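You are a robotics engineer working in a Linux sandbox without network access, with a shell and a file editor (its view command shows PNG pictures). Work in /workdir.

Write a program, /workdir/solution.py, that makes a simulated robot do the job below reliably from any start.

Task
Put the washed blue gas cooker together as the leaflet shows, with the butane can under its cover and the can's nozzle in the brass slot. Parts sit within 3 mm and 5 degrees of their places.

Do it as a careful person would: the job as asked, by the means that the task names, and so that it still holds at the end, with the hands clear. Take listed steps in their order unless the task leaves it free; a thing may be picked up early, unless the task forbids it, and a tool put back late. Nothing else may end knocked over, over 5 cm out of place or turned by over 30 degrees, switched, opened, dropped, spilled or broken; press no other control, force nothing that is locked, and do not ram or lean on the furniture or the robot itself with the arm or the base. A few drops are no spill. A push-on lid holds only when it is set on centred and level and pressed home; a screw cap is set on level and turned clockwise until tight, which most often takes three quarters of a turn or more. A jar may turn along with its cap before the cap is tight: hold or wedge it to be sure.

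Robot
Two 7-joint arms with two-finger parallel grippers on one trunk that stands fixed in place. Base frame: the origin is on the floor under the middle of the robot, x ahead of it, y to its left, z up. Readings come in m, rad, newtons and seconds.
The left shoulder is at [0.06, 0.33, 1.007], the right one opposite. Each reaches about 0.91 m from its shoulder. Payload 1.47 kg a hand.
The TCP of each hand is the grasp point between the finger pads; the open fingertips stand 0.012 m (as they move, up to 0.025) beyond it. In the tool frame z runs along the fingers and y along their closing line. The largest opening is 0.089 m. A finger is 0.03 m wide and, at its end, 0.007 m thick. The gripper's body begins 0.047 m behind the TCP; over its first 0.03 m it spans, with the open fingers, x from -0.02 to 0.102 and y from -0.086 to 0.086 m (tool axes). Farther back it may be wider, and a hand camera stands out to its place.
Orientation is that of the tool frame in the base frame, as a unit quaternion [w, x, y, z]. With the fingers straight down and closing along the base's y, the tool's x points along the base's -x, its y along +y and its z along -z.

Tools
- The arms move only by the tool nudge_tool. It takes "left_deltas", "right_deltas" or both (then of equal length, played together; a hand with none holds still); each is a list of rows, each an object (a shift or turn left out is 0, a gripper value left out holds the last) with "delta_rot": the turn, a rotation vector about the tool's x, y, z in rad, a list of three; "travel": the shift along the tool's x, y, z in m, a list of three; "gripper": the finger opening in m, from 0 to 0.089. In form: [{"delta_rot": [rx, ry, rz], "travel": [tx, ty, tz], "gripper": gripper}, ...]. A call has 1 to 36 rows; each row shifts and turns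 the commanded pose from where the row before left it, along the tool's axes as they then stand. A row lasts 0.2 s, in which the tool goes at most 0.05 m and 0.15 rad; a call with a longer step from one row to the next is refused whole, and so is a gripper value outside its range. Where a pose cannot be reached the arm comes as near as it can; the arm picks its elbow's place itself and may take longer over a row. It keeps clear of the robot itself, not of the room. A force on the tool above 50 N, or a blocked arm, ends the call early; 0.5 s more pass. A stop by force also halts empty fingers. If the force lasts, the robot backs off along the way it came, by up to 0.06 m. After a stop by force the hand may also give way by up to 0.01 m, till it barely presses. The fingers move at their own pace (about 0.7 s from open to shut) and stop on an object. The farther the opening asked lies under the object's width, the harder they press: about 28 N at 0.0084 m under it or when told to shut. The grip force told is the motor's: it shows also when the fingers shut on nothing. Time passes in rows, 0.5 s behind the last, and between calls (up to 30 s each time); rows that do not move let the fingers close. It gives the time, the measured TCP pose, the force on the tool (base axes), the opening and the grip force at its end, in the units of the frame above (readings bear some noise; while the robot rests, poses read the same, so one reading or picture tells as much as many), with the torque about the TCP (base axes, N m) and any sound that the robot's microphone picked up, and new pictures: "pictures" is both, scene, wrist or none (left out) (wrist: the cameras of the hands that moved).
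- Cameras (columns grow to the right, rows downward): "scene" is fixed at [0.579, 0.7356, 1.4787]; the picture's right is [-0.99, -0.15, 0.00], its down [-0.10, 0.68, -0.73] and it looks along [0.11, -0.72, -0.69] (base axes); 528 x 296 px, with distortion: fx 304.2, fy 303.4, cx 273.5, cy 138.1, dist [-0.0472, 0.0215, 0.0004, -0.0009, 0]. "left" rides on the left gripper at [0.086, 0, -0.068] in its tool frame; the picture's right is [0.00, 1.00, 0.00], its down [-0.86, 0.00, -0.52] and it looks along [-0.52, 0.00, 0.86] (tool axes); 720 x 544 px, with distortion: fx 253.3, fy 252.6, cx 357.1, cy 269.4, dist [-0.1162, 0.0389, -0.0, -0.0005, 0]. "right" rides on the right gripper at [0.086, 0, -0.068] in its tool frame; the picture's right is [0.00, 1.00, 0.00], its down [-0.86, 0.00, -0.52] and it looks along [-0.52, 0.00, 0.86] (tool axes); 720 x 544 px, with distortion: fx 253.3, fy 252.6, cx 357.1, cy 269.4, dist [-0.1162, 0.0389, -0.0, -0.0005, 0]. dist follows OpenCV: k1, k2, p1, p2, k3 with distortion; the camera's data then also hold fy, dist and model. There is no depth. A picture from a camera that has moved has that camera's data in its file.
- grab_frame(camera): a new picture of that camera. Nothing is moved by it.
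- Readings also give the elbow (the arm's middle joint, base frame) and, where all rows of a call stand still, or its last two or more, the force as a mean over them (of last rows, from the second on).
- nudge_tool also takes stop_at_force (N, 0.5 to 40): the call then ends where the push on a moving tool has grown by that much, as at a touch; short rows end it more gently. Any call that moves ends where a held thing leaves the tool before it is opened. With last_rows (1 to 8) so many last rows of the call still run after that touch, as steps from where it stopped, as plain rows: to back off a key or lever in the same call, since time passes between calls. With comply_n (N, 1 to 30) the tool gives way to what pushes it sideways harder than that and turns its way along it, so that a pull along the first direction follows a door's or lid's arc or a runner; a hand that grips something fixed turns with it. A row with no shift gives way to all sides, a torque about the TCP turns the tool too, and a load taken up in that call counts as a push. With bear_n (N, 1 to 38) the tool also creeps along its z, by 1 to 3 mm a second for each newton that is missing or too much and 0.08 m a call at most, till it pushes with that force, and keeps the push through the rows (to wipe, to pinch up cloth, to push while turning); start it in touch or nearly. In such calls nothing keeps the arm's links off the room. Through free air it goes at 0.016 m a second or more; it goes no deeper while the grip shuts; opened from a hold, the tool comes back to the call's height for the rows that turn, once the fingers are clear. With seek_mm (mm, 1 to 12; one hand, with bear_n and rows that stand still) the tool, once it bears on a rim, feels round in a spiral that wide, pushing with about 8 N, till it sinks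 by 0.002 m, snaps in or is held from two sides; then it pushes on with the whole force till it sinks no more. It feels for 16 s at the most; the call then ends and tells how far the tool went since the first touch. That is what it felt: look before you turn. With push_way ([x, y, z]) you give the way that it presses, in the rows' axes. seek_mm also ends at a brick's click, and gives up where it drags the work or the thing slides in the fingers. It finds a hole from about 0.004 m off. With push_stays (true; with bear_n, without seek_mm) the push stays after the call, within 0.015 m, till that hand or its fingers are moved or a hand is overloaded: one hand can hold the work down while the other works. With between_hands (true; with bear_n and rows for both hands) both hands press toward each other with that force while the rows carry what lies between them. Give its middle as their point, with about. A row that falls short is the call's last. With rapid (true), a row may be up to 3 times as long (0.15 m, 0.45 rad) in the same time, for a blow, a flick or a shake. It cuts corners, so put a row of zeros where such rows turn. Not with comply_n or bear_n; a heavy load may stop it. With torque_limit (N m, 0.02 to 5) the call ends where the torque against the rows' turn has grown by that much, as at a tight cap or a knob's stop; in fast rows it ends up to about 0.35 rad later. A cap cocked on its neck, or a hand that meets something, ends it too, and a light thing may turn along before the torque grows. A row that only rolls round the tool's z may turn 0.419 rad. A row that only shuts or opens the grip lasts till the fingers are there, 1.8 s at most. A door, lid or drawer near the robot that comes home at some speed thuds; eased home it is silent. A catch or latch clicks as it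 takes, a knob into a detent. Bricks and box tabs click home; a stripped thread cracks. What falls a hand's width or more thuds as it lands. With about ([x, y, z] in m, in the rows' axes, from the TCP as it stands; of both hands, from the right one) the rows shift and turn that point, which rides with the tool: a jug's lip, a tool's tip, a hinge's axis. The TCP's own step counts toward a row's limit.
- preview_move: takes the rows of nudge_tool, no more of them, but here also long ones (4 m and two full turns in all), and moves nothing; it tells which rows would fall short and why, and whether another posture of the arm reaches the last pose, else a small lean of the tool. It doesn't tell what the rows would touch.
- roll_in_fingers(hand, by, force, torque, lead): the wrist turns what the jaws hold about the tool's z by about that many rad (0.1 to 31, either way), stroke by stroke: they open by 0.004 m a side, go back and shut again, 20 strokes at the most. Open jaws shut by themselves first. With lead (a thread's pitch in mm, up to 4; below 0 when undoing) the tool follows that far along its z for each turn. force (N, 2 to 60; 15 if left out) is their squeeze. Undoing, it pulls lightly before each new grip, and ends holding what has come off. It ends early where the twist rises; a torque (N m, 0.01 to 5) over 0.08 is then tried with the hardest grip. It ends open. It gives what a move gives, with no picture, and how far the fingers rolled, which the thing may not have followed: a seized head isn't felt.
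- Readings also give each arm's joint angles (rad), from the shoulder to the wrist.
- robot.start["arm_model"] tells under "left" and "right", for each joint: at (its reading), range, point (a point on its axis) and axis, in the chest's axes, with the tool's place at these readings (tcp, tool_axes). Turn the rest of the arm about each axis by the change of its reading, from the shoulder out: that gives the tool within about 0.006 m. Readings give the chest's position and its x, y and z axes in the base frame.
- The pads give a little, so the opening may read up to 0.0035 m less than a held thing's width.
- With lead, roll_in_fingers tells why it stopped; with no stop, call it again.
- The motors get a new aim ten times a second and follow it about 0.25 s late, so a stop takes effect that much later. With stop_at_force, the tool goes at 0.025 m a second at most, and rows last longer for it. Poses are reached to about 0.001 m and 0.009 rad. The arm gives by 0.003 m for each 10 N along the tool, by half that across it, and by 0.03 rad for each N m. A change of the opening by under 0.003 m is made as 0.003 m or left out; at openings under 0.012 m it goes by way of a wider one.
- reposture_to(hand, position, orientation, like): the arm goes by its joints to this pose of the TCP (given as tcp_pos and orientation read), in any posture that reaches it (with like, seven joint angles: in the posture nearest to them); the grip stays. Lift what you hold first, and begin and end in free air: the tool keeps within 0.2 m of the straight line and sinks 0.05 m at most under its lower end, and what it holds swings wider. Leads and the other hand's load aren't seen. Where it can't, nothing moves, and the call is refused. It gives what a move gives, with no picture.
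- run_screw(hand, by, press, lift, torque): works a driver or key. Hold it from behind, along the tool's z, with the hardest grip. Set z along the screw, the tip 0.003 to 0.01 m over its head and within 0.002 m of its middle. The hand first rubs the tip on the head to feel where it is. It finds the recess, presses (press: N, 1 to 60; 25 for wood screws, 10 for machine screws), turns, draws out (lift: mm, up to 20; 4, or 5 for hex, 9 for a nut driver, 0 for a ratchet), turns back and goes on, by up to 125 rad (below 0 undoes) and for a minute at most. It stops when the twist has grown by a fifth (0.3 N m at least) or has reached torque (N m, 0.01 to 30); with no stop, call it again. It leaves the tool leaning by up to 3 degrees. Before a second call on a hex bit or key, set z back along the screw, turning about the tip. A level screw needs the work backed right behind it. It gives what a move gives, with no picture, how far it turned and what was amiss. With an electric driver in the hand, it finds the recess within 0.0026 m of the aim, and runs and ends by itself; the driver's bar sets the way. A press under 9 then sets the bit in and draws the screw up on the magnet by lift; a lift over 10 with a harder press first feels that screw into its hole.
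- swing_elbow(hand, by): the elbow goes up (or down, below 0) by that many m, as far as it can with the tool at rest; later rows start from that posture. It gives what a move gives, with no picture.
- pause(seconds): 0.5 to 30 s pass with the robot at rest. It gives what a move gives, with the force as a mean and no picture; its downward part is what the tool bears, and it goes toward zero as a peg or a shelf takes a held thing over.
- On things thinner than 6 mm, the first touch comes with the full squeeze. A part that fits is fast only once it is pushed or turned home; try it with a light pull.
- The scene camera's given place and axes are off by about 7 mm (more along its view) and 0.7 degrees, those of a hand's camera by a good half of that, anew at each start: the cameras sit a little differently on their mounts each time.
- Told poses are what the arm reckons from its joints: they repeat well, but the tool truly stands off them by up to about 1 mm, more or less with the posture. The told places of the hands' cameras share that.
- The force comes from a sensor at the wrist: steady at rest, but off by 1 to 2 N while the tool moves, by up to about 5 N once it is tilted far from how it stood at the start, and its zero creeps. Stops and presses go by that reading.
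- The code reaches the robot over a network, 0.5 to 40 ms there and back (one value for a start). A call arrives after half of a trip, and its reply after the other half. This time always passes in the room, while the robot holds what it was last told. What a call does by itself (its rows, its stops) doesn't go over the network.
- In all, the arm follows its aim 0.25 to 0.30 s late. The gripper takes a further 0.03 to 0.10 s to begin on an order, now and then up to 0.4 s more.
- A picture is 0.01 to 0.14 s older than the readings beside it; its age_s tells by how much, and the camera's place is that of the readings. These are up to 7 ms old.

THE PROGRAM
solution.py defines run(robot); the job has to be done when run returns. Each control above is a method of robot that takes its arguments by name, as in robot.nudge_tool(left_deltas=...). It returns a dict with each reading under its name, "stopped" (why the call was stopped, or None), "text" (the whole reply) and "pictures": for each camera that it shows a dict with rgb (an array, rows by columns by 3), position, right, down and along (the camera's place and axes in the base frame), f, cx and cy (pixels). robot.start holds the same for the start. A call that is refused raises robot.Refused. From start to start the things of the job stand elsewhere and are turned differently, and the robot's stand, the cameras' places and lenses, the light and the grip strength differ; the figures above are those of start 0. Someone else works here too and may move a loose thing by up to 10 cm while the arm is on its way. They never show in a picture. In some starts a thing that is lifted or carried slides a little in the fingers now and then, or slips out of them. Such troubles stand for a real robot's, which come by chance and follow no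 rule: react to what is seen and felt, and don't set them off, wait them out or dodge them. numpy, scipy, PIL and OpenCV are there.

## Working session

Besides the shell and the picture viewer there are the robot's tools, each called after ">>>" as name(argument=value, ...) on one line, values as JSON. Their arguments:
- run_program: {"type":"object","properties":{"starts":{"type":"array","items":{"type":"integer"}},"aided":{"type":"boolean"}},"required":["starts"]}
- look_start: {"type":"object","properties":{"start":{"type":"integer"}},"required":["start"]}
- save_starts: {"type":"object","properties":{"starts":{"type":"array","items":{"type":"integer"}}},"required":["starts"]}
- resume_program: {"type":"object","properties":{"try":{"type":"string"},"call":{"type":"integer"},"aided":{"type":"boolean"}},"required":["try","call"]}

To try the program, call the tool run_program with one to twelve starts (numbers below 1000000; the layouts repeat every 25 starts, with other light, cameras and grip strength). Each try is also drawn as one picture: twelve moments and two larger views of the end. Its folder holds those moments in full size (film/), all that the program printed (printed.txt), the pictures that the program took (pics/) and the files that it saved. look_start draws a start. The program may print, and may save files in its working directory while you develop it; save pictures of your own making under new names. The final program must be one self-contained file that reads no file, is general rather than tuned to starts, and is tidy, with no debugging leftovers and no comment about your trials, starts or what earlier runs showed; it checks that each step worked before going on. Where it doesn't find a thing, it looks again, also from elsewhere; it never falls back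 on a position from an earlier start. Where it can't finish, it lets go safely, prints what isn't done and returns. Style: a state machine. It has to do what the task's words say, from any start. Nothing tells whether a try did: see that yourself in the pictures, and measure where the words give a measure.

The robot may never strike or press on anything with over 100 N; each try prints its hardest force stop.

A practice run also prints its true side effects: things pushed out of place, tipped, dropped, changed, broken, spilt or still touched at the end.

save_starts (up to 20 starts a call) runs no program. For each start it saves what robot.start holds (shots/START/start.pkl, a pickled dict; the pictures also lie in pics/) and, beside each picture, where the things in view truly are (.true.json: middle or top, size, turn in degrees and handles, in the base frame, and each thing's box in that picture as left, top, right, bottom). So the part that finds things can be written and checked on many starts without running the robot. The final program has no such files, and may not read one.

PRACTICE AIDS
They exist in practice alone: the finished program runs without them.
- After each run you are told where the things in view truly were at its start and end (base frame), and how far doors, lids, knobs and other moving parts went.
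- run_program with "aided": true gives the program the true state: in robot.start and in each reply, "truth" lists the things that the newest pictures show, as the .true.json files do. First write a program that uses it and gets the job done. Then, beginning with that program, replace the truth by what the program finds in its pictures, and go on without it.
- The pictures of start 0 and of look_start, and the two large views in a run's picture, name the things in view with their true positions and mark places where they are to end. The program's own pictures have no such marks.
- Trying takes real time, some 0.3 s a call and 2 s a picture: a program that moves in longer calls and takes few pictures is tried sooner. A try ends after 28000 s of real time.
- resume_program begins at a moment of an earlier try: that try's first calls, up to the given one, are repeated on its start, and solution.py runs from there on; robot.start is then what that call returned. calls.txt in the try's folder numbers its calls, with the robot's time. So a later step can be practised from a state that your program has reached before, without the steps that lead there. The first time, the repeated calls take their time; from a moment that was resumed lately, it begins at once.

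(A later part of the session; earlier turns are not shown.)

```bash
cd /workdir && cat src/e_fit.py
```

```text
# ------------------------------------------------------------------------------------------ edge fitting


def ramp(value, low, high):
    return np.clip((value - low) / (high - low), 0, 1)


def told_camera(picture):
    u, _, v = np.linalg.svd(np.array([picture["right"], picture["down"], picture["along"]]).T)
    return pose(picture["position"], u @ v)


def colour_cast(image):
    """The colour in which grey things show."""
    few, cast = image[::4, ::4].reshape(-1, 3) + 4, np.ones(3)
    for limit in (0.3, 0.16, 0.1):
        even = few / cast
        grey = few[(np.ptp(even, axis=1) < limit * even.max(1)) & (few.min(1) > 70) & (few.max(1) < 245)]
        if len(grey) > 200:
            cast = np.median(grey / grey.mean(1, keepdims=True), 0)
    return cast


class View:
    """One picture of a hand camera, with its colour classes and the areas that are burnt out to white.
    Its screens are the hand and what that holds."""

    def __init__(self, picture, opening, lens):
        self.lens, self.hand = lens, hand_shape(round(opening, 4))
        self.tool = told_camera(picture) @ inverse(NOMINAL_MOUNT)
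        self.screens = {self.hand: self.tool}
        self.focal = np.array([picture["f"], picture.get("fy", picture["f"])])
        self.centre = np.array([picture["cx"], picture["cy"]])
        self.dist = np.array(picture.get("dist", np.zeros(5)), float)
        self.size = np.array(picture["rgb"].shape[1::-1])
        self.image = cv2.GaussianBlur(np.asarray(picture["rgb"], np.float32), (0, 0), 0.7)
        self.burnt = cv2.erode((self.image.min(2) > 248).astype(np.float32), np.ones((5, 5)))
        self.grains = {}
        lens.casts.append(colour_cast(self.image))

    def classes(self):
        """How well each pixel suits each colour class, after evening out the camera's colour cast."""
        image = cv2.GaussianBlur(self.image, (0, 0), 0.7) + 4
        r, g, b = np.moveaxis(image / np.median(self.lens.casts, 0).astype(np.float32), 2, 0)
        top, least = np.maximum(np.maximum(r, g), b), np.minimum(np.minimum(r, g), b)
        light = top / np.percentile(image[::4, ::4].max(2), 85)
        warm, tint = (r - b) / (r + b), 1 - least / top
        classes = np.ones((7, *r.shape), np.float32)
        classes[BLUE] = ramp(-warm, 0.1, 0.2) * ramp(b / g, 1.0, 1.1) * ramp(b - r, 8, 16)
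        classes[BRASS] = ramp(warm, 0.36, 0.5) * ramp(r / g, 1.08, 1.2)
        classes[BLACK] = ramp(-light, -0.85, -0.25) * ramp(least - top, -34, -18)
        classes[SILVER] = ramp(-tint, -0.3, -0.18) * ramp(light, 0.25, 0.4)
        classes[GREEN] = ramp(g / r, 1.2, 1.4) * ramp(g / b, 1.1, 1.25) * ramp(g - r, 10, 20)
        classes[YELLOW] = ramp(warm, 0.03, 0.1) * (1 - classes[BRASS]) * ramp(g / b, 1.05, 1.15) * ramp(light, 0.25, 0.4)
        return classes

    def grain(self, blur):
        """The picture's edge directions, as doubled angles so that they can be blurred."""
        if not self.grains:
            dx, dy = (cv2.Sobel(self.image, cv2.CV_32F, *order, scale=1 / 8) for order in ((1, 0), (0, 1)))
            xx, yy, xy = (dx * dx).sum(2), (dy * dy).sum(2), (dx * dy).sum(2)
            energy = xx + yy + 1e-6
            contrast = np.maximum(np.sqrt(energy) / (self.image.max(2) + 60) - 0.008, 0)
            self.grains[0] = np.dstack([xx - yy, 2 * xy]) * (contrast / (contrast + 0.03) / energy)[..., None]
        if blur not in self.grains:
            self.grains[blur] = cv2.GaussianBlur(self.grains[0], (0, 0), blur)
        return self.grains[blur]

    def unmasked(self):
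        """One where the picture shows the room, nought where it shows a screen."""
        grid = np.stack(np.meshgrid(*(np.arange(3.5, n, 8) for n in self.size)), -1)
        matrix = np.array([[self.focal[0], 0, self.centre[0]], [0, self.focal[1], self.centre[1]], [0, 0, 1]])
        rays = cv2.undistortPoints(grid.reshape(-1, 1, 2), matrix, self.dist)[:, 0]
        points = apply(self.camera, 0.25 * unit(np.c_[rays, np.ones(len(rays))]))
        hidden = np.any([shape.hides(apply(inverse(T), points), apply(inverse(T), self.camera[:3, 3]))
                         for shape, T in self.screens.items()], 0).reshape(grid.shape[:2])
        return cv2.resize(1 - cv2.dilate(hidden.astype(np.float32), np.ones((2, 2))), tuple(map(int, self.size)))

    def add_screen(self, shape, T):
        self.screens[shape] = T
        self.__dict__.pop("unmasked", None)

    def shows(self, pixels):
        return self.read(self.unmasked, pixels) * self.within(pixels, 2)

    def evidence(self, shape, T, shifts, blur, rough=False):
        """For each shift of the shape: how much of its outline lies on like edges, and how much of it is in view.
        A rough answer also counts edges that the shape itself hides."""
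        eye = apply(inverse(T), self.camera[:3, 3])
        rows, points, out, outline = visible_edges(shape.edges, eye)
        few = np.arange(0, len(rows), 1 + len(rows) // (120 if rough else 240))
        if not rough:
            few = few[~shape.hides(points[few] + out[few] * outline[few, None] * 0.4 * MM, eye)]
        if not len(few):
            return np.zeros((2, len(shifts)))
        M = inverse(self.camera) @ T
        local = apply(M, points[few])
        u, v = unit(self.pixels(local + rows[few, ALONG] @ M[:3, :3].T * 0.2 * MM) - self.pixels(local)).T
        pixels = self.pixels((local + (shifts @ self.camera[:3, :3])[:, None]).astype(np.float32))
        weight = np.where(outline[few], 1, 0.5) * (self.within(pixels) if shape is self.hand else self.shows(pixels))
        match = (self.read(self.grain(blur), pixels) * np.c_[v * v - u * u, -2 * u * v]).sum(2)
        return np.array([(match * weight).sum(1), weight.sum(1)])

    @property
    def camera(self):
        return self.tool @ self.lens.mount

    def pixels(self, local):
        """Where points given in the camera's frame show."""
        depth = np.maximum(local[..., 2], 1e-3)
        x, y = np.clip(local[..., 0] / depth, -3, 3), np.clip(local[..., 1] / depth, -3, 3)
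        k1, k2, p1, p2, k3 = self.dist.tolist()
        r2 = x * x + y * y
        scale = 1 + r2 * (k1 + r2 * (k2 + r2 * k3))
        bent = np.stack([x * scale + 2 * p1 * x * y + p2 * (r2 + 2 * x * x),
                         y * scale + p1 * (r2 + 2 * y * y) + 2 * p2 * x * y], -1)
        return bent * self.focal.astype(x.dtype) + self.centre.astype(x.dtype)

    def project(self, points):
        return self.pixels(apply(inverse(self.camera), points))

    def scale(self, point):
        """Pixels to the metre at a point."""
        return self.focal[0] / np.linalg.norm(point - self.camera[:3, 3])

    def within(self, pixels, border=6):
        return ((pixels > border) & (pixels < self.size - border)).all(-1)

    @staticmethod
    def read(image, pixels):
        flat = pixels.reshape(-1, pixels.shape[-2], 2).astype(np.float32)
        values = [cv2.remap(image, flat[k:k + 30000], None, cv2.INTER_LINEAR, borderMode=cv2.BORDER_REPLICATE)
                  for k in range(0, len(flat), 30000)]
        return np.concatenate(values).reshape(*pixels.shape[:-1], *image.shape[2:])


class Lens:
    """Where a hand's camera truly sits on the tool, and the colour casts of its pictures."""

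    def __init__(self):
        self.mount, self.casts = NOMINAL_MOUNT.copy(), []


class Trace:
    """The visible edge samples of one shape in one view, and the picture's edges nearest to them.
    It is dazzled if the shape is silver and lies where the picture is burnt out."""

    STEP = 0.5

    def __init__(self, view, shape, T, others=()):
        self.view = view
        eye = view.camera[:3, 3]
        rows, points, out, outline = visible_edges(shape.edges, apply(inverse(T), eye))
        world = apply(T, points)
        keep = view.within(view.project(world))
        probe = world + out @ T[:3, :3].T * np.where(outline, 0.4 * MM, 0)[:, None]
        for other, place in {**dict(others), **view.screens, shape: T}.items():
            back, live = inverse(place), np.flatnonzero(keep)
            keep[live[other.hides(apply(back, probe[live]), apply(back, eye))]] = False
        self.points, self.out, self.along = points[keep], out[keep], rows[keep, ALONG]
        self.outline, self.colour = outline[keep], rows[keep, COLOUR].astype(int)
        silver = world[keep][self.colour == SILVER]
        self.dazzled = len(silver) and view.read(view.burnt, view.project(silver[None])).sum() > 0.4 * keep.sum()

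    def place(self, T):
        """The samples in the camera's frame, their pixels, and the outward normals in the picture."""
        view = self.view
        M = inverse(view.camera) @ T
        local = apply(M, self.points)
        pixels = view.pixels(local)
        along = unit(view.pixels(local + self.along @ M[:3, :3].T * 0.2 * MM) - pixels)
        normals = along[:, ::-1] * [1, -1]
        outward = view.pixels(local + self.out @ M[:3, :3].T * 0.2 * MM) - pixels
        return local, pixels, normals * np.where((normals * outward).sum(1) < 0, -1, 1)[:, None]

    def search(self, T, span):
        """Looks across each sample, up to span pixels far, for an edge with the right colour inside it."""
        view = self.view
        _, pixels, normals = self.place(T)
        offsets = np.arange(-span - 1, span + 1.01, self.STEP)
        line = pixels[:, None] + normals[:, None] * offsets[:, None]
        along = normals[:, None, ::-1] * [1, -1]
        profile = sum(view.read(view.image, line + along * k) for k in (-1.5, 0, 1.5)) / 3
        slope = np.linalg.norm(profile[:, 2:] - profile[:, :-2], axis=2) / (profile[:, 1:-1].max(2) + 60)
        suits = np.ones_like(slope)
        for colour in set(self.colour[self.outline]) - {ANY, SILVER}:
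            mine = self.outline & (self.colour == colour)
            inside = view.read(view.classes[colour], line[mine, 1:-1] - normals[mine, None] * 1.8)
            glare = ramp(view.read(view.image, line[mine, 1:-1] - normals[mine, None] * 1.8).max(2), 215, 245)
            suits[mine] = 0.25 + 0.75 * np.maximum(inside, glare * (colour in (BRASS, BLUE)))
        before, here, after = slope[:, :-2], slope[:, 1:-1], slope[:, 2:]
        merit = np.where((here >= before) & (here > after), np.sqrt(here) * suits[:, 1:-1], 0)
        merit *= np.exp(-0.5 * (offsets[2:-2] / (0.6 * span)) ** 2)
        rows, best = np.arange(len(pixels)), merit.argmax(1)
        a, b, c = before[rows, best], here[rows, best], after[rows, best]
        offset = offsets[2:-2][best] + self.STEP * np.clip(0.5 * (a - c) / np.minimum(a - 2 * b + c, -1e-9), -1, 1)
        self.strength = ramp(b, 0.015, 0.07) * suits[:, 1:-1][rows, best] * (merit[rows, best] > 0)
        self.targets, self.normals, self.offset = pixels + normals * offset[:, None], normals, offset

    def equations(self, T, scale):
        """Weights and misses in pixels, and their slopes for moving the shape and for moving the camera."""
        view = self.view
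        camera = view.camera
        local = apply(inverse(camera) @ T, self.points)
        pixels = view.pixels(local)
        miss = ((pixels - self.targets) * self.normals).sum(1)
        slope = np.stack([((view.pixels(local + e * 1e-5) - pixels) * self.normals).sum(1) for e in np.eye(3)], 1) / 1e-5
        weight = self.strength * np.where(self.outline, 1, 0.5) / (1 + (miss / scale) ** 2) ** 2
        world = slope @ camera[:3, :3].T
        by_shape = np.hstack([world, np.cross(self.points @ T[:3, :3].T, world)])
        return weight, miss, by_shape, -np.hstack([slope, np.cross(local, slope)])

    def agreement(self):
        """The weighted count of samples that lie on an edge of the picture, and the count of all."""
        weight = np.where(self.outline, 1, 0.5)
        return (weight * ramp(self.strength, 0.1, 0.6) * ramp(-np.abs(self.offset), -1.5, -0.7)).sum(), weight.sum()


class Fit:
    """A pose found in pictures, the share of the model's edges that bear it out, and how many were in view.
    It is dazzled if none of the pictures could have shown the thing well."""

    def __init__(self, T, score, seen, dazzled):
        self.pose, self.score, self.seen, self.dazzled = T, score, seen, dazzled
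        self.merit = score * seen / (seen + 25)

    @property
    def sure(self):
        return self.merit > 0.35


def fit_pose(shape, T, views, others=(), spans=(8, 5, 3, 2, 2), slack=(0.02, 0.02, 0.02, 0.3, 0.3, 0.3), axes=None):
    """Moves a shape till its edges lie on those in the views.  slack says how far it may stray along the axes."""
    first = T
    turn = np.kron(np.eye(2), np.eye(3) if axes is None else axes)
    prior = turn @ np.diag(1 / np.square(slack)) @ turn.T
    traces = []
    for k, span in enumerate(spans):
        if k % 2 == 0:
            traces = [t for t in (Trace(view, shape, T, others) for view in views) if len(t.points) > 5]
        for trace in traces:
            trace.search(T, span)
        for _ in range(3):
            A, b = prior.copy(), prior @ offset_from(T, first)
            for trace in traces:
                weight, miss, J, _ = trace.equations(T, max(0.5 * span, 0.8))
                A += J.T @ (J * weight[:, None])
                b += J.T @ (weight * miss)
            T = nudged(T, -np.linalg.solve(A, b))
    for trace in traces:
        trace.search(T, 2)
    clear = [trace for trace in traces if not trace.dazzled]
    good, seen = np.sum([(0, 0)] + [trace.agreement() for trace in clear or traces], 0)
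    return Fit(T, good / max(seen, 1), seen, bool(traces and not clear))
```

```bash
cd /workdir && cat src/f_find.py
```

```text
# ---------------------------------------------------------------------------------------- finding things

WORKTOP = 0.752
CELL = 4 * MM
FLOOR_PLAN = np.stack(np.meshgrid(np.arange(0.24, 1.1, CELL), np.arange(-0.8, 0.8, CELL), indexing="ij"), -1)
ON_THE_FLAT = (0.02, 0.02, 1e-5, 1e-5, 1e-5, 0.3)
SNUG = (2 * MM, 2 * MM, 2 * MM, 2 * DEG, 2 * DEG, 2 * DEG)
STANDING = (0.6 * MM, 0.6 * MM, 0.2 * MM, 0.06 * DEG, 0.06 * DEG, 0.25 * DEG)


def lattice(*spans, step):
    """All shifts up to the spans along x, y and z."""
    return np.array(list(itertools.product(*(np.arange(-int(s / step), int(s / step) + 1) * step for s in spans))))


def plan_view(views, maps, heights, masks=None):
    """The mean of a map of each view over the floor plan at given heights, and how many views show each cell."""
    points = np.dstack([FLOOR_PLAN, np.broadcast_to(heights, FLOOR_PLAN.shape[:2])])
    total, count = 0, 0
    for k, (view, image) in enumerate(zip(views, maps)):
        local = apply(inverse(view.camera), points).astype(np.float32)
        pixels = view.pixels(local)
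        weight = view.shows(pixels) * ramp(local[..., 2], 0.03, 0.05) * (view.read(masks[k], pixels) if masks else 1)
        total, count = total + view.read(image, pixels) * weight, count + weight
    return (total / np.maximum(count, 0.5)).astype(np.float32), count


def disc_mean(image, radius):
    n = int(radius / CELL) + 1
    kernel = (np.hypot(*np.mgrid[-n:n + 1, -n:n + 1]) * CELL <= radius).astype(np.float32)
    return cv2.filter2D(image, -1, kernel / kernel.sum())


def peaks(score, count, apart):
    score, found = score.copy(), []
    while len(found) < count and score.max() > 0:
        found.append(FLOOR_PLAN.reshape(-1, 2)[score.argmax()])
        score[np.linalg.norm(FLOOR_PLAN - found[-1], axis=2) < apart] = 0
    return found


def roundness(view):
    """How strongly edges of all directions meet near each pixel."""
    size = np.linalg.norm(view.grain(1), axis=2)
    return cv2.GaussianBlur(size, (0, 0), 9) - np.linalg.norm(view.grain(9), axis=2)


def lowest(thing, T):
    return apply(T, thing.shape.skin)[:, 2].min()


def tilt(T):
    return angle_between(T[:3, 2], Z)


def attitudes(thing, toppled):
    """The rotations in which a thing may lie: as it is put out, or also after a fall."""
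    if thing.round:
        tilts = (15, 30, 45, 60) if thing.shape.reach < 0.05 else ()
        tilts += (90, 120, 150) if toppled else ()
        leaning = [rot(Z * a * DEG) @ rot(Y * t * DEG) for t in tilts for a in range(0, 360, 30 if t != 90 else 12)]
        return [np.eye(3), *leaning] + [rot(X * math.pi)] * toppled
    sides = [np.eye(3)] + [rot(axis * a * DEG) for axis, a in ((X, 90), (Y, 90), (X, 180)) if toppled]
    return [rot(Z * a) @ R for k, R in enumerate(sides)
            for a in np.arange(0, 2 * math.pi if k else thing.period, 7.5 * DEG)]


def upright_axes(thing, T):
    """A round thing's pose, turned about its own axis so that its x axis climbs most steeply."""
    if not thing.round or abs(T[2, 2]) > math.cos(DEG):
        return T
    up = T[2, :3]
    return T @ turn_z(math.atan2(up[1], up[0]))


def nearest_views(views, point, count):
    """The views that show a point, nearest first."""
    showing = [view for view in views if apply(inverse(view.camera), point)[2] > 0.03
               and view.shows(view.project(point[None, None]))[0, 0] > 0.5]
    return sorted(showing, key=lambda view: np.linalg.norm(view.camera[:3, 3] - point))[:count]


def best_starts(shape, guesses, shifts, views, blur, count, rough=False):
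    """The guessed poses, each at its best shift, that lie best on the edges in the views."""
    rated = []
    for T in guesses:
        match, weight = sum(view.evidence(shape, T, shifts, blur, rough) for view in views)
        score = match / np.sqrt(weight + 20)
        rated.append((score.max(), shifted(T, shifts[score.argmax()])))
    return sorted(rated, key=lambda item: -item[0])[:count]


def align_lens(lens, views):
    """Finds the fingers in a camera's pictures, which tells roughly where the camera sits."""
    for span, step, blur in ((12 * MM, 2 * MM, 3), (2 * MM, 0.5 * MM, 1.5)):
        shifts = lattice(span, span, span, step=step)
        match = sum(view.evidence(view.hand, view.tool, shifts @ view.tool[:3, :3].T, blur)[0] for view in views)
        lens.mount = shifted(lens.mount, -shifts[match.argmax()])


def calibrate(world, views):
    """Refines the cameras' mounts and the poses of all known things together.
    The parts keep their height over the board, and what lies flat stays flat."""
    lenses, things = list({view.lens: None for view in views}), list(world.poses)
    slots = {item: slice(6 * k, 6 * k + 6) for k, item in enumerate(lenses + things)}
    rows = np.eye(6 * len(slots))
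    prior = np.diag(np.tile(1 / np.square([5 * MM] * 3 + [0.1] * 3), len(slots)))
    for thing in things:
        ties = rows[slots[thing]][2:5] - np.outer(X, rows[slots[BOARD]][2])
        if tilt(world.poses[thing]) < 0.05 * DEG:
            prior += ties.T @ ties * 1e13
        elif thing is not BODY:
            prior += np.outer(ties[0], ties[0]) * 1e13
    for span in (5, 3, 2, 2):
        A, b = prior.copy(), np.zeros(len(prior))
        for lens in lenses:
            firmness = 1 / np.square([6 * MM] * 3 + [0.5 * DEG] * 3)
            A[slots[lens], slots[lens]] += np.diag(firmness)
            b[slots[lens]] += firmness * offset_from(inverse(NOMINAL_MOUNT) @ lens.mount, np.eye(4))
        for view, thing in itertools.product(views, [None] + [t for t in things if t is not BOARD]):
            shape, T = (view.hand, view.tool) if thing is None else (thing.shape, world.poses[thing])
            trace = Trace(view, shape, T, [] if thing is None else world.others(thing))
            if len(trace.points) > 10:
                trace.search(T, span)
                weight, miss, by_shape, by_camera = trace.equations(T, max(0.5 * span, 0.8))
                J = by_camera @ rows[slots[view.lens]] + (0 if thing is None else by_shape @ rows[slots[thing]])
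                A += J.T @ (J * weight[:, None])
                b += J.T @ (weight * miss)
        step = -np.linalg.solve(A, b)
        for lens in lenses:
            lens.mount = lens.mount @ nudged(np.eye(4), step[slots[lens]])
        for thing in things:
            world.poses[thing] = nudged(world.poses[thing], step[slots[thing]])


def find_board(views):
    """The board's pose, x pointing away from the robot, or None."""
    yellow, count = plan_view(views, [view.classes[YELLOW] for view in views], WORKTOP)
    inner = cv2.blur(yellow, (int(0.32 / CELL), int(0.88 / CELL))[::-1])
    centre = FLOOR_PLAN.reshape(-1, 2)[inner.argmax()]
    guesses = [pose([*centre, WORKTOP], rot(Z * a * DEG)) for a in np.arange(-12, 12.1, 1.5)]
    starts = [best_starts(BOARD.shape, guesses, lattice(0.02, 0.12, 0, step=6 * MM) + X * x, views, 3, 1)[0]
              for x in (-0.04, 0, 0.04)]
    best = max((fit_pose(BOARD.shape, T, views, slack=ON_THE_FLAT) for _, T in starts), key=lambda fit: fit.score)
    return best.pose if best.score > 0.25 and inner.max() > 0.15 else None


def uncovered(view, things):
    """One where none of the given shapes at their poses can show."""
    mask = np.ones(view.size[::-1], np.float32)
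    for shape, T in things:
        local = apply(inverse(view.camera) @ T, shape.skin)
        if local[:, 2].min() > 0.02:
            hull = cv2.convexHull(view.pixels(local).astype(np.int32))
            cv2.polylines(cv2.fillConvexPoly(mask, hull, 0), [hull], True, 0, 9)
    return mask


def spots_for(thing, world, views, on_cooker):
    """Places on the floor plan, on the cooker or off it, where the views show something like the thing."""
    radius, height = thing.blob_radius, world.ground(FLOOR_PLAN) + thing.blob_at[2]
    masks = [uncovered(view, world.others(SUPPORT, *[BODY] * on_cooker)) for view in views]
    colour, count = plan_view(views, [view.classes[thing.colour] for view in views], height, masks)
    free = world.on_table(FLOOR_PLAN) & (world.on_cooker(FLOOR_PLAN) == on_cooker) & (count > 0.5)
    if thing.colour == BLACK:
        free &= cv2.dilate(cv2.morphologyEx(colour, cv2.MORPH_OPEN, np.ones((20, 20))), np.ones((3, 3))) < 0.85
    known = free.astype(np.float32)
    inner, wider = (disc_mean(colour * known, r) / np.maximum(disc_mean(known, r), 0.6) for r in (radius, 1.4 * radius))
    spots = peaks((inner - 0.9 * wider - 0.01) * known, 2 if on_cooker else 3, 1.3 * radius)
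    if thing.colour in (SILVER, BLACK):
        busy = plan_view(views, [roundness(view) for view in views], height, masks)[0]
        busy = peaks(disc_mean(busy * known, 0.8 * radius) * known, 2 if on_cooker else 6, 1.5 * radius)
        spots += [spot for spot in busy if all(np.linalg.norm(spot - other) > 0.3 * radius for other in spots)]
    return spots


def settle_fit(thing, world, T, views):
    """Fits the thing as it may rest: at any tilt, and lying flat if it seems to.  None if it cannot rest there.
    Unsteady and upside-down poses have to fit clearly better than others."""
    shape, others = world.shape(thing), world.others(thing)
    free = fit_pose(shape, T, views, others, slack=(0.02, 0.02, 0.004, 0.15, 0.15, 0.3))
    T, middle, fits = free.pose, apply(free.pose, thing.shape.middle), []
    if thing is BODY:
        if world.squarely_on_board(T, 3 * MM):
            flat = pose([*T[:2, 3], world.table + BOARD_THICKNESS], rot(Z * heading(T)))
            return fit_pose(shape, flat, views, others, (4, 2, 2), ON_THE_FLAT)
        return free if abs(T[2, 3] - world.table - BOARD_THICKNESS) < 9 * MM and tilt(T) < 6 * DEG else None
    if abs(T[2, 2]) > math.cos(8 * DEG):
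        R = rot(swing(T[:3, 2], Z * np.sign(T[2, 2]))) @ T[:3, :3]
        for R in (R, R @ rot(X * math.pi))[:1 + (thing in (RING, CAP))]:
            flat = pose([*middle[:2], 0], R)
            flat = shifted(flat, Z * (world.ground(middle[:2]) - lowest(thing, flat)))
            if abs(apply(flat, shape.middle)[2] - middle[2]) < 10 * MM:
                fits.append(fit_pose(shape, flat, views, others, (5, 3, 2, 2), ON_THE_FLAT))
    landed = world.landed(thing, T, unit(sum(unit(view.camera[:3, 3] - middle) for view in views)))
    if landed is not None:
        fits.append(fit_pose(shape, landed, views, others, (4, 2, 2), (0.02, 0.02, 0.3 * MM, 0.02, 0.02, 0.1)))
        fits[-1].merit -= 0.04
    for fit in fits:
        fit.pose = upright_axes(thing, fit.pose)
        fit.merit *= world.steadiness(thing, fit.pose) * (0.85 if tilt(fit.pose) > 150 * DEG else 1)
    return max(fits, key=lambda fit: fit.merit, default=None)


def resting_poses(thing, world, spot, toppled):
    """The poses in which the thing could lie at a spot of the floor plan, the plain upright ones first."""
    ground, poses = float(world.ground(spot)), []
    at_edge = world.over(BOARD, BOARD.shape.solids[0], spot, 0.04) > world.over(BOARD, BOARD.shape.solids[0], spot, -0.04)
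    for R in attitudes(thing, toppled):
        T = pose([*(spot - (R @ thing.blob_at)[:2]), 0], R)
        levels = (world.table + BOARD_THICKNESS, world.table) if at_edge and thing is not BODY else (ground,)
        poses += [shifted(T, Z * (level - lowest(thing, T))) for level in levels]
    return poses


def find(thing, world, views, toppled=False):
    """Searches the views for a thing; a body seen before has not turned far.  Returns the best fit, or None."""
    if not views:
        return None
    shape = world.shape(thing)
    span, step = (48 * MM, 6 * MM) if shape.reach > 0.09 else (16 * MM, 4 * MM)
    leads, rest = [], world.without(thing)
    known = world.poses.get(BODY) if thing is BODY else None
    spots = spots_for(thing, rest, views, False) + spots_for(thing, rest, views, True)
    if known is not None:
        spots += list(apply(known, thing.blob_at)[:2] + lattice(0.08, 0.08, 0, step=0.08)[:, :2])
    for spot in spots:
        near = nearest_views(views, np.r_[spot, rest.ground(spot) + thing.blob_at[2]], 4) or views[-1:] * (known is not None)
        if near:
            blur = round(float(np.clip(0.6 * step * near[0].scale(np.r_[spot, world.table]), 1.5, 5)))
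            guesses = [T for T in resting_poses(thing, rest, spot, toppled) if known is None or gap(T, known)[1] < 50 * DEG]
            rise = 2 * step if rest.on_cooker(spot, 0.02) else 0
            shifts = lattice(span, span, rise, step=step) + Z * rise
            starts = best_starts(shape, guesses, shifts, near[:3], blur, 12, rough=True)
            plain = best_starts(shape, guesses[:1], shifts, near[:3], blur, 1, rough=True)
            leads.append((starts[0][0], near, blur, [T for _, T in plain + starts]))
    fits = []
    for _, near, blur, starts in sorted(leads, key=lambda lead: -lead[0])[:4]:
        close = lattice(step, step, step / 2, step=step / 2)
        starts = starts[:1] + [T for _, T in best_starts(shape, starts[1:], close, near, max(blur - 1, 1), 3)]
        fits += [fit for fit in (settle_fit(thing, world, T, near) for T in starts) if fit and fit.sure]
        if any(fit.merit > 0.6 for fit in fits):
            break
    return max(fits, key=lambda fit: fit.merit, default=None)


def fit_cooker(world, views):
    """The cooker's fit close to where it was last seen, at the height and level that it is known to stand at."""
    T, stance = world.poses[BODY], world.stance
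    T = pose([*T[:2, 3], stance[2, 3]], rot(Z * (heading(T) - heading(stance))) @ stance[:3, :3])
    return fit_pose(world.cooker, T, views, world.others(BODY), (5, 3, 2, 2), STANDING)


def refind(thing, world, views):
    """The thing's fit close to where it was last seen or, unless that is convincing, where it fits clearly better."""
    T = world.poses[thing]
    if thing is BODY:
        fits = [fit_cooker(world, views)]
    else:
        near = best_starts(thing.shape, [T], lattice(10 * MM, 10 * MM, 0, step=2 * MM), views, 2, 1)[0][1]
        fits = [settle_fit(thing, world, start, views) for start in (T, near)]
    here = max((fit for fit in fits if fit and fit.sure), key=lambda fit: fit.merit, default=None)
    if here and here.merit > 0.55:
        return here
    there = find(thing, world, views, toppled=tilt(T) > 65 * DEG)
    return there if there and (not here or there.merit > here.merit + 0.1) else here


def fit_held(part, held, world, view):
    """The fit of a part between the fingers, where it may have slid along the pads or turned about their line.
    The farther it would have turned, the better it has to fit."""
    axes, T, others = view.tool[:3, :3], view.tool @ held, world.others(part)
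    slack = (5 * MM, 0.2 * MM, 5 * MM, 1 * DEG, 5 * DEG, 1 * DEG)
    fit = fit_pose(part.shape, T, [view], others, slack=slack, axes=axes)
    if fit.merit > 0.65:
        return fit
    guesses = [view.tool @ pose(rotation=rot(Y * a * DEG)) @ held for a in range(-45, 46, 5)]
    shifts = lattice(35 * MM, 0, 35 * MM, step=2.5 * MM) @ axes.T
    slid = [fit_pose(part.shape, start, [view], others, slack=slack, axes=axes)
            for _, start in best_starts(part.shape, guesses, shifts, [view], 2, 4)]
    return max([fit, *slid], key=lambda other: other.merit - 0.03 * (other is not fit) - 0.15 * gap(other.pose, T)[1])
```

```bash
cd /workdir && cat src/g_plan.py
```

```text
# ---------------------------------------------------------------------------------------------- planning

STANDOFF = 70 * MM
OVERLOOK, HOVER = 40 * MM, 10 * MM
CLEARANCE = 18 * MM
ELBOW_ROOM = 0.225    # between a forearm and the column of the other arm
Obstacle = collections.namedtuple("Obstacle", "shape pose margin worry")
Transfer = collections.namedtuple("Transfer", "cost part hand grip pick spot hand_over", defaults=(None, False))


class World:
    """Where the things are, and which parts sit on the cooker."""

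    def __init__(self):
        self.poses, self.seated = {}, []
        self.cooker = BODY.shape    # the body and the seated parts as one shape
        self.stance = None          # how high and how level the body stands

    def seat(self, part):
        return self.poses[BODY] @ part.seat

    def shape(self, thing):
        return self.cooker if thing is BODY else thing.shape

    def set_seated(self, parts):
        back = inverse(self.poses[BODY])
        self.seated = list(parts)
        self.cooker = Shape(BODY.shape.solids + [Placed(solid, back @ self.poses[part])
                                                 for part in self.seated for solid in part.shape.solids])

    def with_part(self, part, T, seated=False):
        """A copy of the world in which the part lies elsewhere.  The body takes along what sits on it."""
        other = copy.copy(self)
        riders = {rider: T @ inverse(self.poses[BODY]) @ self.poses[rider] for rider in self.seated if part is BODY}
        other.poses, other.seated = {**self.poses, **riders, part: T}, self.seated + [part] * seated
        return other

    def without(self, thing):
        """A copy of the world that lacks the thing and, with the body, all that sits on it."""
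        other, gone = copy.copy(self), (thing, *self.seated) if thing is BODY else (thing,)
        other.poses = {t: T for t, T in self.poses.items() if t not in gone}
        other.seated = [t for t in self.seated if t not in gone]
        return other

    @property
    def table(self):
        return self.poses[BOARD][2, 3] - BOARD_THICKNESS

    def over(self, thing, solid, spots, margin=0.0):
        """Which spots of the floor plan lie within the outline of a level box of the thing."""
        T = self.poses[thing] @ solid.frame
        return (np.abs((spots - T[:2, 3]) @ T[:2, :2]) < solid.half[:2] + margin).all(-1)

    def on_table(self, spots):
        """Which spots lie on the board or on the table close round it, but not at the leaflet."""
        x, y = np.moveaxis((spots - self.poses[BOARD][:2, 3]) @ self.poses[BOARD][:2, :2], -1, 0)
        return (x > -0.23) & (x < np.where(np.abs(y) < 0.33, 0.18, 0.28)) & (np.abs(y) < 0.58)

    def ground(self, spots):
        """The height of what a thing would lie on at each spot: the table, the board, or the cooker's bay or deck."""
        height = self.table + BOARD_THICKNESS * self.over(BOARD, BOARD.shape.solids[0], spots)
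        for solid, top in zip(BODY.shape.solids[1::-1] if BODY in self.poses else (), (BAY_FLOOR, DECK)):
            height = np.where(self.over(BODY, solid, spots), self.poses[BODY][2, 3] + top * MM, height)
        return height

    def on_cooker(self, spots, margin=0.0):
        return BODY in self.poses and self.over(BODY, BODY.shape.solids[1], spots, margin)

    def squarely_on_board(self, body, margin):
        return self.over(BOARD, BOARD.shape.solids[0], apply(body, FEET)[:, :2], -margin).all()

    def landed(self, thing, T, sight):
        """The pose slid along the line of sight till the thing just touches something; None if that is far."""
        ways = moved([T] * 33, np.outer(np.linspace(-16, 16, 33) * MM, sight))
        space = room(self.obstacles(thing)[1:], carried(ways, part_balls(thing, np.eye(4)))).min(1)
        touching = np.flatnonzero((space[:-1] < 0) & (space[1:] >= 0))
        return ways[touching[np.abs(touching - 16).argmin()]] if len(touching) else None

    def steadiness(self, thing, T):
        """One if the thing would stay in this pose, less if it would tip over, nought if it is sunk in or afloat."""
        points = apply(T, thing.shape.skin)
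        space = room(self.obstacles(thing)[1:], np.c_[points, np.zeros(len(points))][:, None]).min(1)
        if abs(space.min()) > 4 * MM:
            return 0.0
        feet = cv2.convexHull((points[space < space.min() + 4 * MM, :2] / MM).astype(np.float32))
        middle = apply(T, thing.shape.middle)[:2] / MM
        return 1.0 if cv2.pointPolygonTest(feet, tuple(middle), True) > -5 else 0.65

    def others(self, *things):
        """The shapes and poses that may hide the given things."""
        things += tuple(self.seated) if BODY in things else ()
        return [(t.shape, T) for t, T in self.poses.items() if t not in things and t is not BOARD]

    def obstacles(self, *without, give=0.0):
        """All that the hand has to keep off, the leaflet first.  It may brush the cooker and its parts by give."""
        board = self.poses[BOARD]
        found = [Obstacle(LEAFLET, board, 5 * MM, 2), Obstacle(BOARD.shape, board, MM, 0), Obstacle(TABLE, board, MM, 0)]
        for thing, T in self.poses.items():
            if thing is not BOARD and thing not in without:
                fixed = thing is BODY or thing in self.seated
                found.append(Obstacle(thing.shape, T, 0.2 * MM - give if fixed else 2.5 * MM, 0.5 if fixed else 2))
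        return found


def room(obstacles, spheres, far=0.03):
    """For each set of balls (sets by balls by x, y, z, radius), the room left to each obstacle."""
    points, radii = spheres[..., :3].reshape(-1, 3), spheres[..., 3].ravel()
    least = np.full((len(spheres), len(obstacles)), far)
    for k, (shape, T, _, _) in enumerate(obstacles):
        local = apply(inverse(T), points)
        near = np.flatnonzero((np.abs(local - shape.middle) - (shape.high - shape.low) / 2).max(1) < far + radii)
        if len(near):
            np.minimum.at(least[:, k], near // spheres.shape[1], shape.distance(local[near]) - radii[near])
    return least


def carried(poses, spheres):
    """The balls as they stand at each of the poses."""
    points = np.einsum("nij,pj->npi", poses[:, :3, :3], spheres[:, :3]) + poses[:, None, :3, 3]
    return np.concatenate([points, np.broadcast_to(spheres[:, 3:], (*points.shape[:2], 1))], 2)


def part_balls(part, held):
    """Points all over a held part, in the tool's frame."""
    points = apply(held, part.shape.skin[::2])
    return np.c_[points, np.zeros(len(points))]


def crowding(obstacles, spheres):
    """A cost for each set of balls: infinite where they touch something, nought where they have room."""
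    spare = room(obstacles, spheres) - [o.margin for o in obstacles]
    cost = (np.clip(1 - spare / (10 * MM), 0, 1) ** 2 * [o.worry for o in obstacles]).sum(1)
    return np.where((spare < 0).any(1), np.inf, cost)


def moved(poses, shifts):
    poses = np.array(poses)
    poses[:, :3, 3] += shifts
    return poses


class Planner:
    """Chooses hands, grips and paths that are in reach and keep the hand off everything."""

    def __init__(self, chains):
        self.chains = chains

    def other(self, hand):
        return next(other for other in self.chains if other != hand)

    def effort(self, hand, tools, obstacles):
        """The strain of each tool pose; infinite where it is out of reach or the forearm would hit something."""
        chain = self.chains[hand]
        cost = np.full(len(tools), np.inf)
        near = np.flatnonzero(np.linalg.norm(tools[:, :3, 3] - 0.2 * tools[:, :3, 2] - chain.shoulder, axis=1) < 0.76)
        if len(near):
            q, cost[near] = chain.postures(tools[near])
            joints = chain.forward(q)[3]
            forearm = joints[:, 3, None] + (joints[:, 5] - joints[:, 3])[:, None] * np.linspace(0, 1, 5)[:, None]
            cost[near] += crowding(obstacles, np.concatenate([forearm, np.full((len(q), 5, 1), 0.07)], 2))
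            column = self.chains[self.other(hand)].shoulder
            spare = np.linalg.norm((forearm - column)[..., :2], axis=2).min(1) - ELBOW_ROOM
            cost[near] += np.where(spare < 0, np.inf, 15 * np.maximum(0.05 - spare, 0))
        return cost

    def strokes(self, hand, tools, shifts, openings, obstacles):
        """The cost of each straight stroke from a tool pose by its shift.  The fingers go from the first of their
        two openings to the second before the stroke."""
        cost = np.zeros(len(tools))
        for end in (0, 1):
            live = np.flatnonzero(np.isfinite(cost))
            cost[live] += self.effort(hand, moved(tools[live], shifts[live] * end), obstacles) / 2
        worst = np.zeros(len(tools))
        for pair in {tuple(row) for row in openings}:
            for opening, share in ((pair[0], 0), (pair[1], 0), (pair[1], 0.25), (pair[1], 0.6), (pair[1], 1)):
                live = np.flatnonzero(np.isfinite(cost + worst) & (openings == pair).all(1))
                if len(live):
                    spheres = carried(moved(tools[live], shifts[live] * share), hand_balls(opening))
                    worst[live] = np.maximum(worst[live], crowding(obstacles, spheres))
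        return cost + worst

    def picks(self, world, hand, part, grips):
        """Tool poses and costs, grips by turns, for taking the part where it lies."""
        T = world.poses[part]
        tools = np.array([T @ part.turns @ grip.tool for grip in grips])
        openings = np.repeat([(grip.width, grip.wide) for grip in grips], len(part.turns), 0)
        flat = tools.reshape(-1, 4, 4)
        cost = self.strokes(hand, flat, -STANDOFF * flat[:, :3, 2], openings, world.obstacles(part))
        live = np.flatnonzero(np.isfinite(cost))
        cost[live] += self.effort(hand, moved(flat[live], 0.04 * Z), world.obstacles(part)) / 4
        return tools, cost.reshape(len(grips), -1)

    def places(self, world, hand, part, grips, spot, held=None):
        """Tool poses and costs, grips by turns, for putting the part on the spot, or on its seat if that is None.
        held is the part's pose in the tool's frame, once that has been measured."""
        goal = world.seat(part) if spot is None else spot
        tools = np.array([goal @ part.turns @ (grip.tool if held is None else inverse(held)) for grip in grips])
        openings = np.repeat([(grip.width, grip.loose) for grip in grips], len(part.turns), 0)
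        flat = tools.reshape(-1, 4, 4)
        rise = np.tile(Z * (part.entry + OVERLOOK), (len(flat), 1))
        obstacles = world.obstacles(part, give=0 if held is None else 2 * MM)
        cost = self.strokes(hand, flat, rise, openings, obstacles) + 3 * flat[:, 2, 1] ** 2
        return tools, cost.reshape(len(grips), -1)

    def grasps(self, world, part, shunned=(), among=None):
        """All the hands and grips that can take the part where it lies, each at its best turn.
        Grasps like the shunned ones come at a higher cost."""
        found = []
        for hand in self.chains:
            grips = part.grips if among is None else among[hand]
            if grips:
                tools, cost = self.picks(world, hand, part, grips)
                for earlier in shunned:
                    cost += 1.5 * (np.abs(tools[..., :3, :3] - earlier[:3, :3]).max((2, 3)) < 0.5)
                found += [Transfer(row.min() + grip.cost, part, hand, grip, turns[row.argmin()])
                          for grip, turns, row in zip(grips, tools, cost) if np.isfinite(row.min())]
        return found

    def transfer(self, world, grasps, spot=None):
        """The best of the grasps for taking their part to the spot, or to its seat; None if none will do."""
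        found = []
        for hand in {grasp.hand for grasp in grasps}:
            mine = [grasp for grasp in grasps if grasp.hand == hand]
            costs = self.places(world, hand, mine[0].part, [grasp.grip for grasp in mine], spot)[1].min(1)
            found += [grasp._replace(cost=grasp.cost + cost, spot=spot)
                      for grasp, cost in zip(mine, costs) if np.isfinite(cost)]
        return min(found, key=lambda option: option.cost, default=None)

    def relay(self, world, part, grasps):
        """A transfer to a free spot of the board from which the part can then be taken to its seat, or None."""
        seating = {hand: [grip for grip, row in zip(part.grips, self.places(world, hand, part, part.grips, None)[1])
                          if np.isfinite(row.min())] for hand in self.chains}
        found = []
        for spot in free_spots(world, part)[:160]:
            there = world.with_part(part, spot)
            second = self.transfer(there, self.grasps(there, part, among=seating))
            first = second and self.transfer(world, grasps, spot)
            if first:
                found.append(first._replace(cost=first.cost + second.cost))
                if len(found) > 4 or found[-1].cost < 3:
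                    break
        return min(found, key=lambda option: option.cost, default=None)

    def meeting(self, world, task, held):
        """The tool pose in which the part can be offered to the other hand, and that hand's transfer; or None."""
        part, taker = task.part, self.other(task.hand)
        seating = np.minimum(self.places(world, taker, part, part.grips, None)[1].min(1), 3)
        giver = [Obstacle(whole_hand(task.grip.loose), np.eye(4), 4 * MM, 2)]
        takes = []
        for grip, cost in zip(part.grips, seating):
            tools = held @ part.turns @ grip.tool
            crowd = np.max([crowding(giver, carried(tools @ pose(-Z * back), hand_balls(opening)))
                            for back, opening in ((0, grip.width), (0, grip.wide), (0.03, grip.wide))], 0)
            takes += [(c + cost + grip.cost, grip, tool) for c, tool in zip(crowd, tools) if np.isfinite(c)]
        takes = sorted(takes, key=lambda take: take[0])[:12]

        across = Y if task.hand == "right" else -Y
        offers = np.array([pose(apply(world.poses[BOARD], (-0.08, y, z)),
                                rot(Z * azimuth * DEG) @ rot(swing(-Z, across) * lean / 90) @ rot(Z * roll * DEG) @ FINGERS_DOWN)
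                           for y in (-0.22, 0, 0.22) for z in (0.14, 0.22) for azimuth in (-30, 0, 30)
                           for lean in (60, 90) for roll in range(0, 360, 45)])
        obstacles = [o._replace(margin=CLEARANCE) for o in world.obstacles(part)]
        openings = np.tile((task.grip.width, task.grip.loose), (len(offers), 1))
        offering = self.strokes(task.hand, offers, -STANDOFF * offers[:, :3, 2], openings, obstacles)
        offering += crowding(obstacles, carried(offers, part_balls(part, held))) + 5 * offers[:, 2, 3]
        offering += world.on_cooker(offers[:, :2, 3], 0.03)
        best = np.argsort(offering)[:min(120, np.isfinite(offering).sum())]
        if not takes or not len(best):
            return None
        tools = np.array([offers[k] @ tool for k in best for _, _, tool in takes])
        openings = np.array([(grip.width, grip.wide) for _ in best for _, grip, _ in takes])
        cost = self.strokes(taker, tools, -STANDOFF * tools[:, :3, 2], openings, obstacles)
        cost += np.add.outer(offering[best], [take[0] for take in takes]).ravel()
        k = cost.argmin()
        if not np.isfinite(cost[k]):
            return None
        return offers[best[k // len(takes)]], Transfer(cost[k], part, taker, takes[k % len(takes)][1], tools[k])

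    def turn_over(self, world, part, shunned):
        """A grasp from which the other hand can take the part over, or None."""
        among = dict.fromkeys(self.chains, part.grips + part.back_grips)
        for grasp in sorted(self.grasps(world, part, shunned, among), key=lambda grasp: grasp.cost)[:6]:
            if self.meeting(world, grasp, inverse(grasp.grip.tool)):
                return grasp._replace(hand_over=True)
        return None

    def seat_cost(self, world, part):
        """How hard it is to put the part on its seat when its turn has come."""
        for earlier in PARTS[:PARTS.index(part)]:
            world = world.with_part(earlier, world.seat(earlier), earlier not in world.seated)
        return min(self.places(world, hand, part, part.grips, None)[1].min() for hand in self.chains)

    def drag(self, world, parts, limit):
        """The shortest slide of the cooker over the board that brings the parts' seats within reach, or None."""
        body = world.poses[BODY]
        loose = [o for o in world.obstacles(BODY, *world.seated) if o.worry]
        outline = part_balls(BODY, np.eye(4))
        for shift in sorted(lattice(0.12, 0.12, 0, step=0.015), key=np.linalg.norm)[1:]:
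            way = moved([body] * 5, shift * np.linspace(0.2, 1, 5)[:, None])
            if (shift[0] > 0 or not world.squarely_on_board(way[-1], 5 * MM)
                    or room(loose, carried(way, outline)).min() < 8 * MM):
                continue
            after = world.with_part(BODY, way[-1])
            if all(self.seat_cost(after, part) < limit for part in parts):
                options = []
                for hand in self.chains:
                    tools, cost = (a[:, 0] for a in self.picks(world, hand, BODY, BODY.grips))
                    cost += self.picks(after, hand, BODY, BODY.grips)[1][:, 0] + [grip.cost for grip in BODY.grips]
                    k = cost.argmin()
                    options.append(Transfer(cost[k], BODY, hand, BODY.grips[k], tools[k], way[-1]))
                best = min(options, key=lambda option: option.cost)
                if np.isfinite(best.cost):
                    return best
        return None

    def routes(self, hand, joints, start, goal, spheres, obstacles):
        """Ways that keep the balls clear, lowest first.  Each has three legs: up, across and down."""
        chain = self.chains[hand]
        end = chain.postures([goal])[0][0]
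        count = int(max(gap(start, goal)[0] / 0.025, np.abs(end - joints).max() / 0.1)) + 2
        share = np.linspace(0, 1, count)[:, None]
        turns = chain.forward(joints + (end - joints) * share)[0]
        misfit = rotvec(start[:3, :3] @ turns[0].T) * (1 - share) + rotvec(goal[:3, :3] @ turns[-1].T) * share
        turns = rot(misfit) @ turns
        at_ends = np.minimum(room(obstacles, carried(np.array([start, goal]), spheres)), CLEARANCE) - 1.5 * MM
        for height in np.arange(min(start[2, 3], goal[2, 3]), 1.25, 0.015):
            a, b = (np.r_[T[:2, 3], max(T[2, 3], height)] for T in (start, goal))
            for pull in (0, 0.03, 0.09):
                points = a + (b - a) * share
                points += unit((chain.shoulder - points) * [1, 1, 0]) * pull * (0.5 + np.sin(math.pi * share))
                across = [pose(point, R) for point, R in zip(points, turns)]
                legs = line(start, across[0], 0.02), across, line(across[-1], goal, 0.02)
                if any((room(obstacles, carried(np.array(leg), spheres)) < need).any()
                       for leg, need in zip(legs, (at_ends[0], CLEARANCE, at_ends[1]))):
                    break
                if np.isfinite(self.effort(hand, np.array(across), obstacles)).all():
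                    yield across[:1], across[1:], [goal]
                    break

    def gate(self, world, hand, tool, height):
        """An easy pose over a tool pose, at least at that height, and nearer to the shoulder if need be."""
        pulls = np.arange(0, 0.3, 0.05)
        inward = unit((self.chains[hand].shoulder - tool[:3, 3]) * [1, 1, 0])
        gates = moved([tool] * len(pulls), np.outer(pulls, inward) + Z * max(height - tool[2, 3], 0))
        return gates[np.argmin(self.effort(hand, gates, world.obstacles()) + 2 * pulls)]

    def viewpoints(self, world, hands, load, target, distance):
        """Hands and tool poses from which to look at a point from different sides, the best first.
        hands gives a cost for using each hand."""
        tools = np.array([gaze(target, distance, azimuth * DEG, lean * DEG)
                          for azimuth in range(0, 360, 20) for lean in (0, 20, 40, 55)])
        obstacles = [o._replace(margin=0.025) for o in world.obstacles()]
        common = crowding(obstacles, carried(tools, np.vstack([hand_balls(WIDE_OPEN), load]))) + (1 + tools[:, 2, 2]) * 3
        costs = {hand: self.effort(hand, tools, obstacles) + common + hands[hand] for hand in hands}
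        hand = min(costs, key=lambda hand: np.sort(np.minimum(costs[hand], 20))[:8].sum())
        cost, eyes = costs[hand], (tools @ NOMINAL_MOUNT)[:, :3, 3]
        while np.isfinite(cost.min()):
            k = cost.argmin()
            yield hand, tools[k]
            apart = np.linalg.norm(eyes - eyes[k], axis=1) / distance
            cost = np.where(apart < 0.2, np.inf, cost + 6 * np.maximum(0.7 - apart, 0))


def free_spots(world, part):
    """Poses on the board that leave room round the part, the roomy ones near the robot's middle first."""
    board, things = world.poses[BOARD], [o for o in world.obstacles(part) if o.worry]
    ways = [np.eye(4)] + [at(turn=90)] * (part is COVER) + [at(turn=a) @ LYING for a in range(0, 360, 45) if part is CAN]
    rated = []
    for way in ways:
        points = apply(way, part.shape.skin)
        low, high = points.min(0), points.max(0)
        way = shifted(way, -np.r_[(low + high)[:2] / 2, low[2]])
        shifts = lattice(*(BOARD.shape.high - (high - low) / 2 - 0.015)[:2], 0, step=0.04)
        spots = board @ moved([way] * len(shifts), shifts)
        space = room(things, carried(spots, part_balls(part, np.eye(4))), 0.06).min(1)
        middles = apply(board, shifts)
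        free = (space > 15 * MM) & (world.ground(middles[:, :2]) < middles[:, 2] + MM)
        rated += zip((np.linalg.norm(middles[:, :2], axis=1) - 3 * space + 0.02 * tilt(way))[free], spots[free])
    return [spot for _, spot in sorted(rated, key=lambda item: item[0])]


def gaze(target, distance, azimuth, lean):
    """The tool pose from which the camera has the target in the clear part of its picture."""
    R = rot(Z * azimuth) @ rot(Y * lean) @ FINGERS_DOWN
    return pose(target - R @ (NOMINAL_MOUNT[:3, 3] + unit([-0.27, 0, 1]) * distance), R)
```

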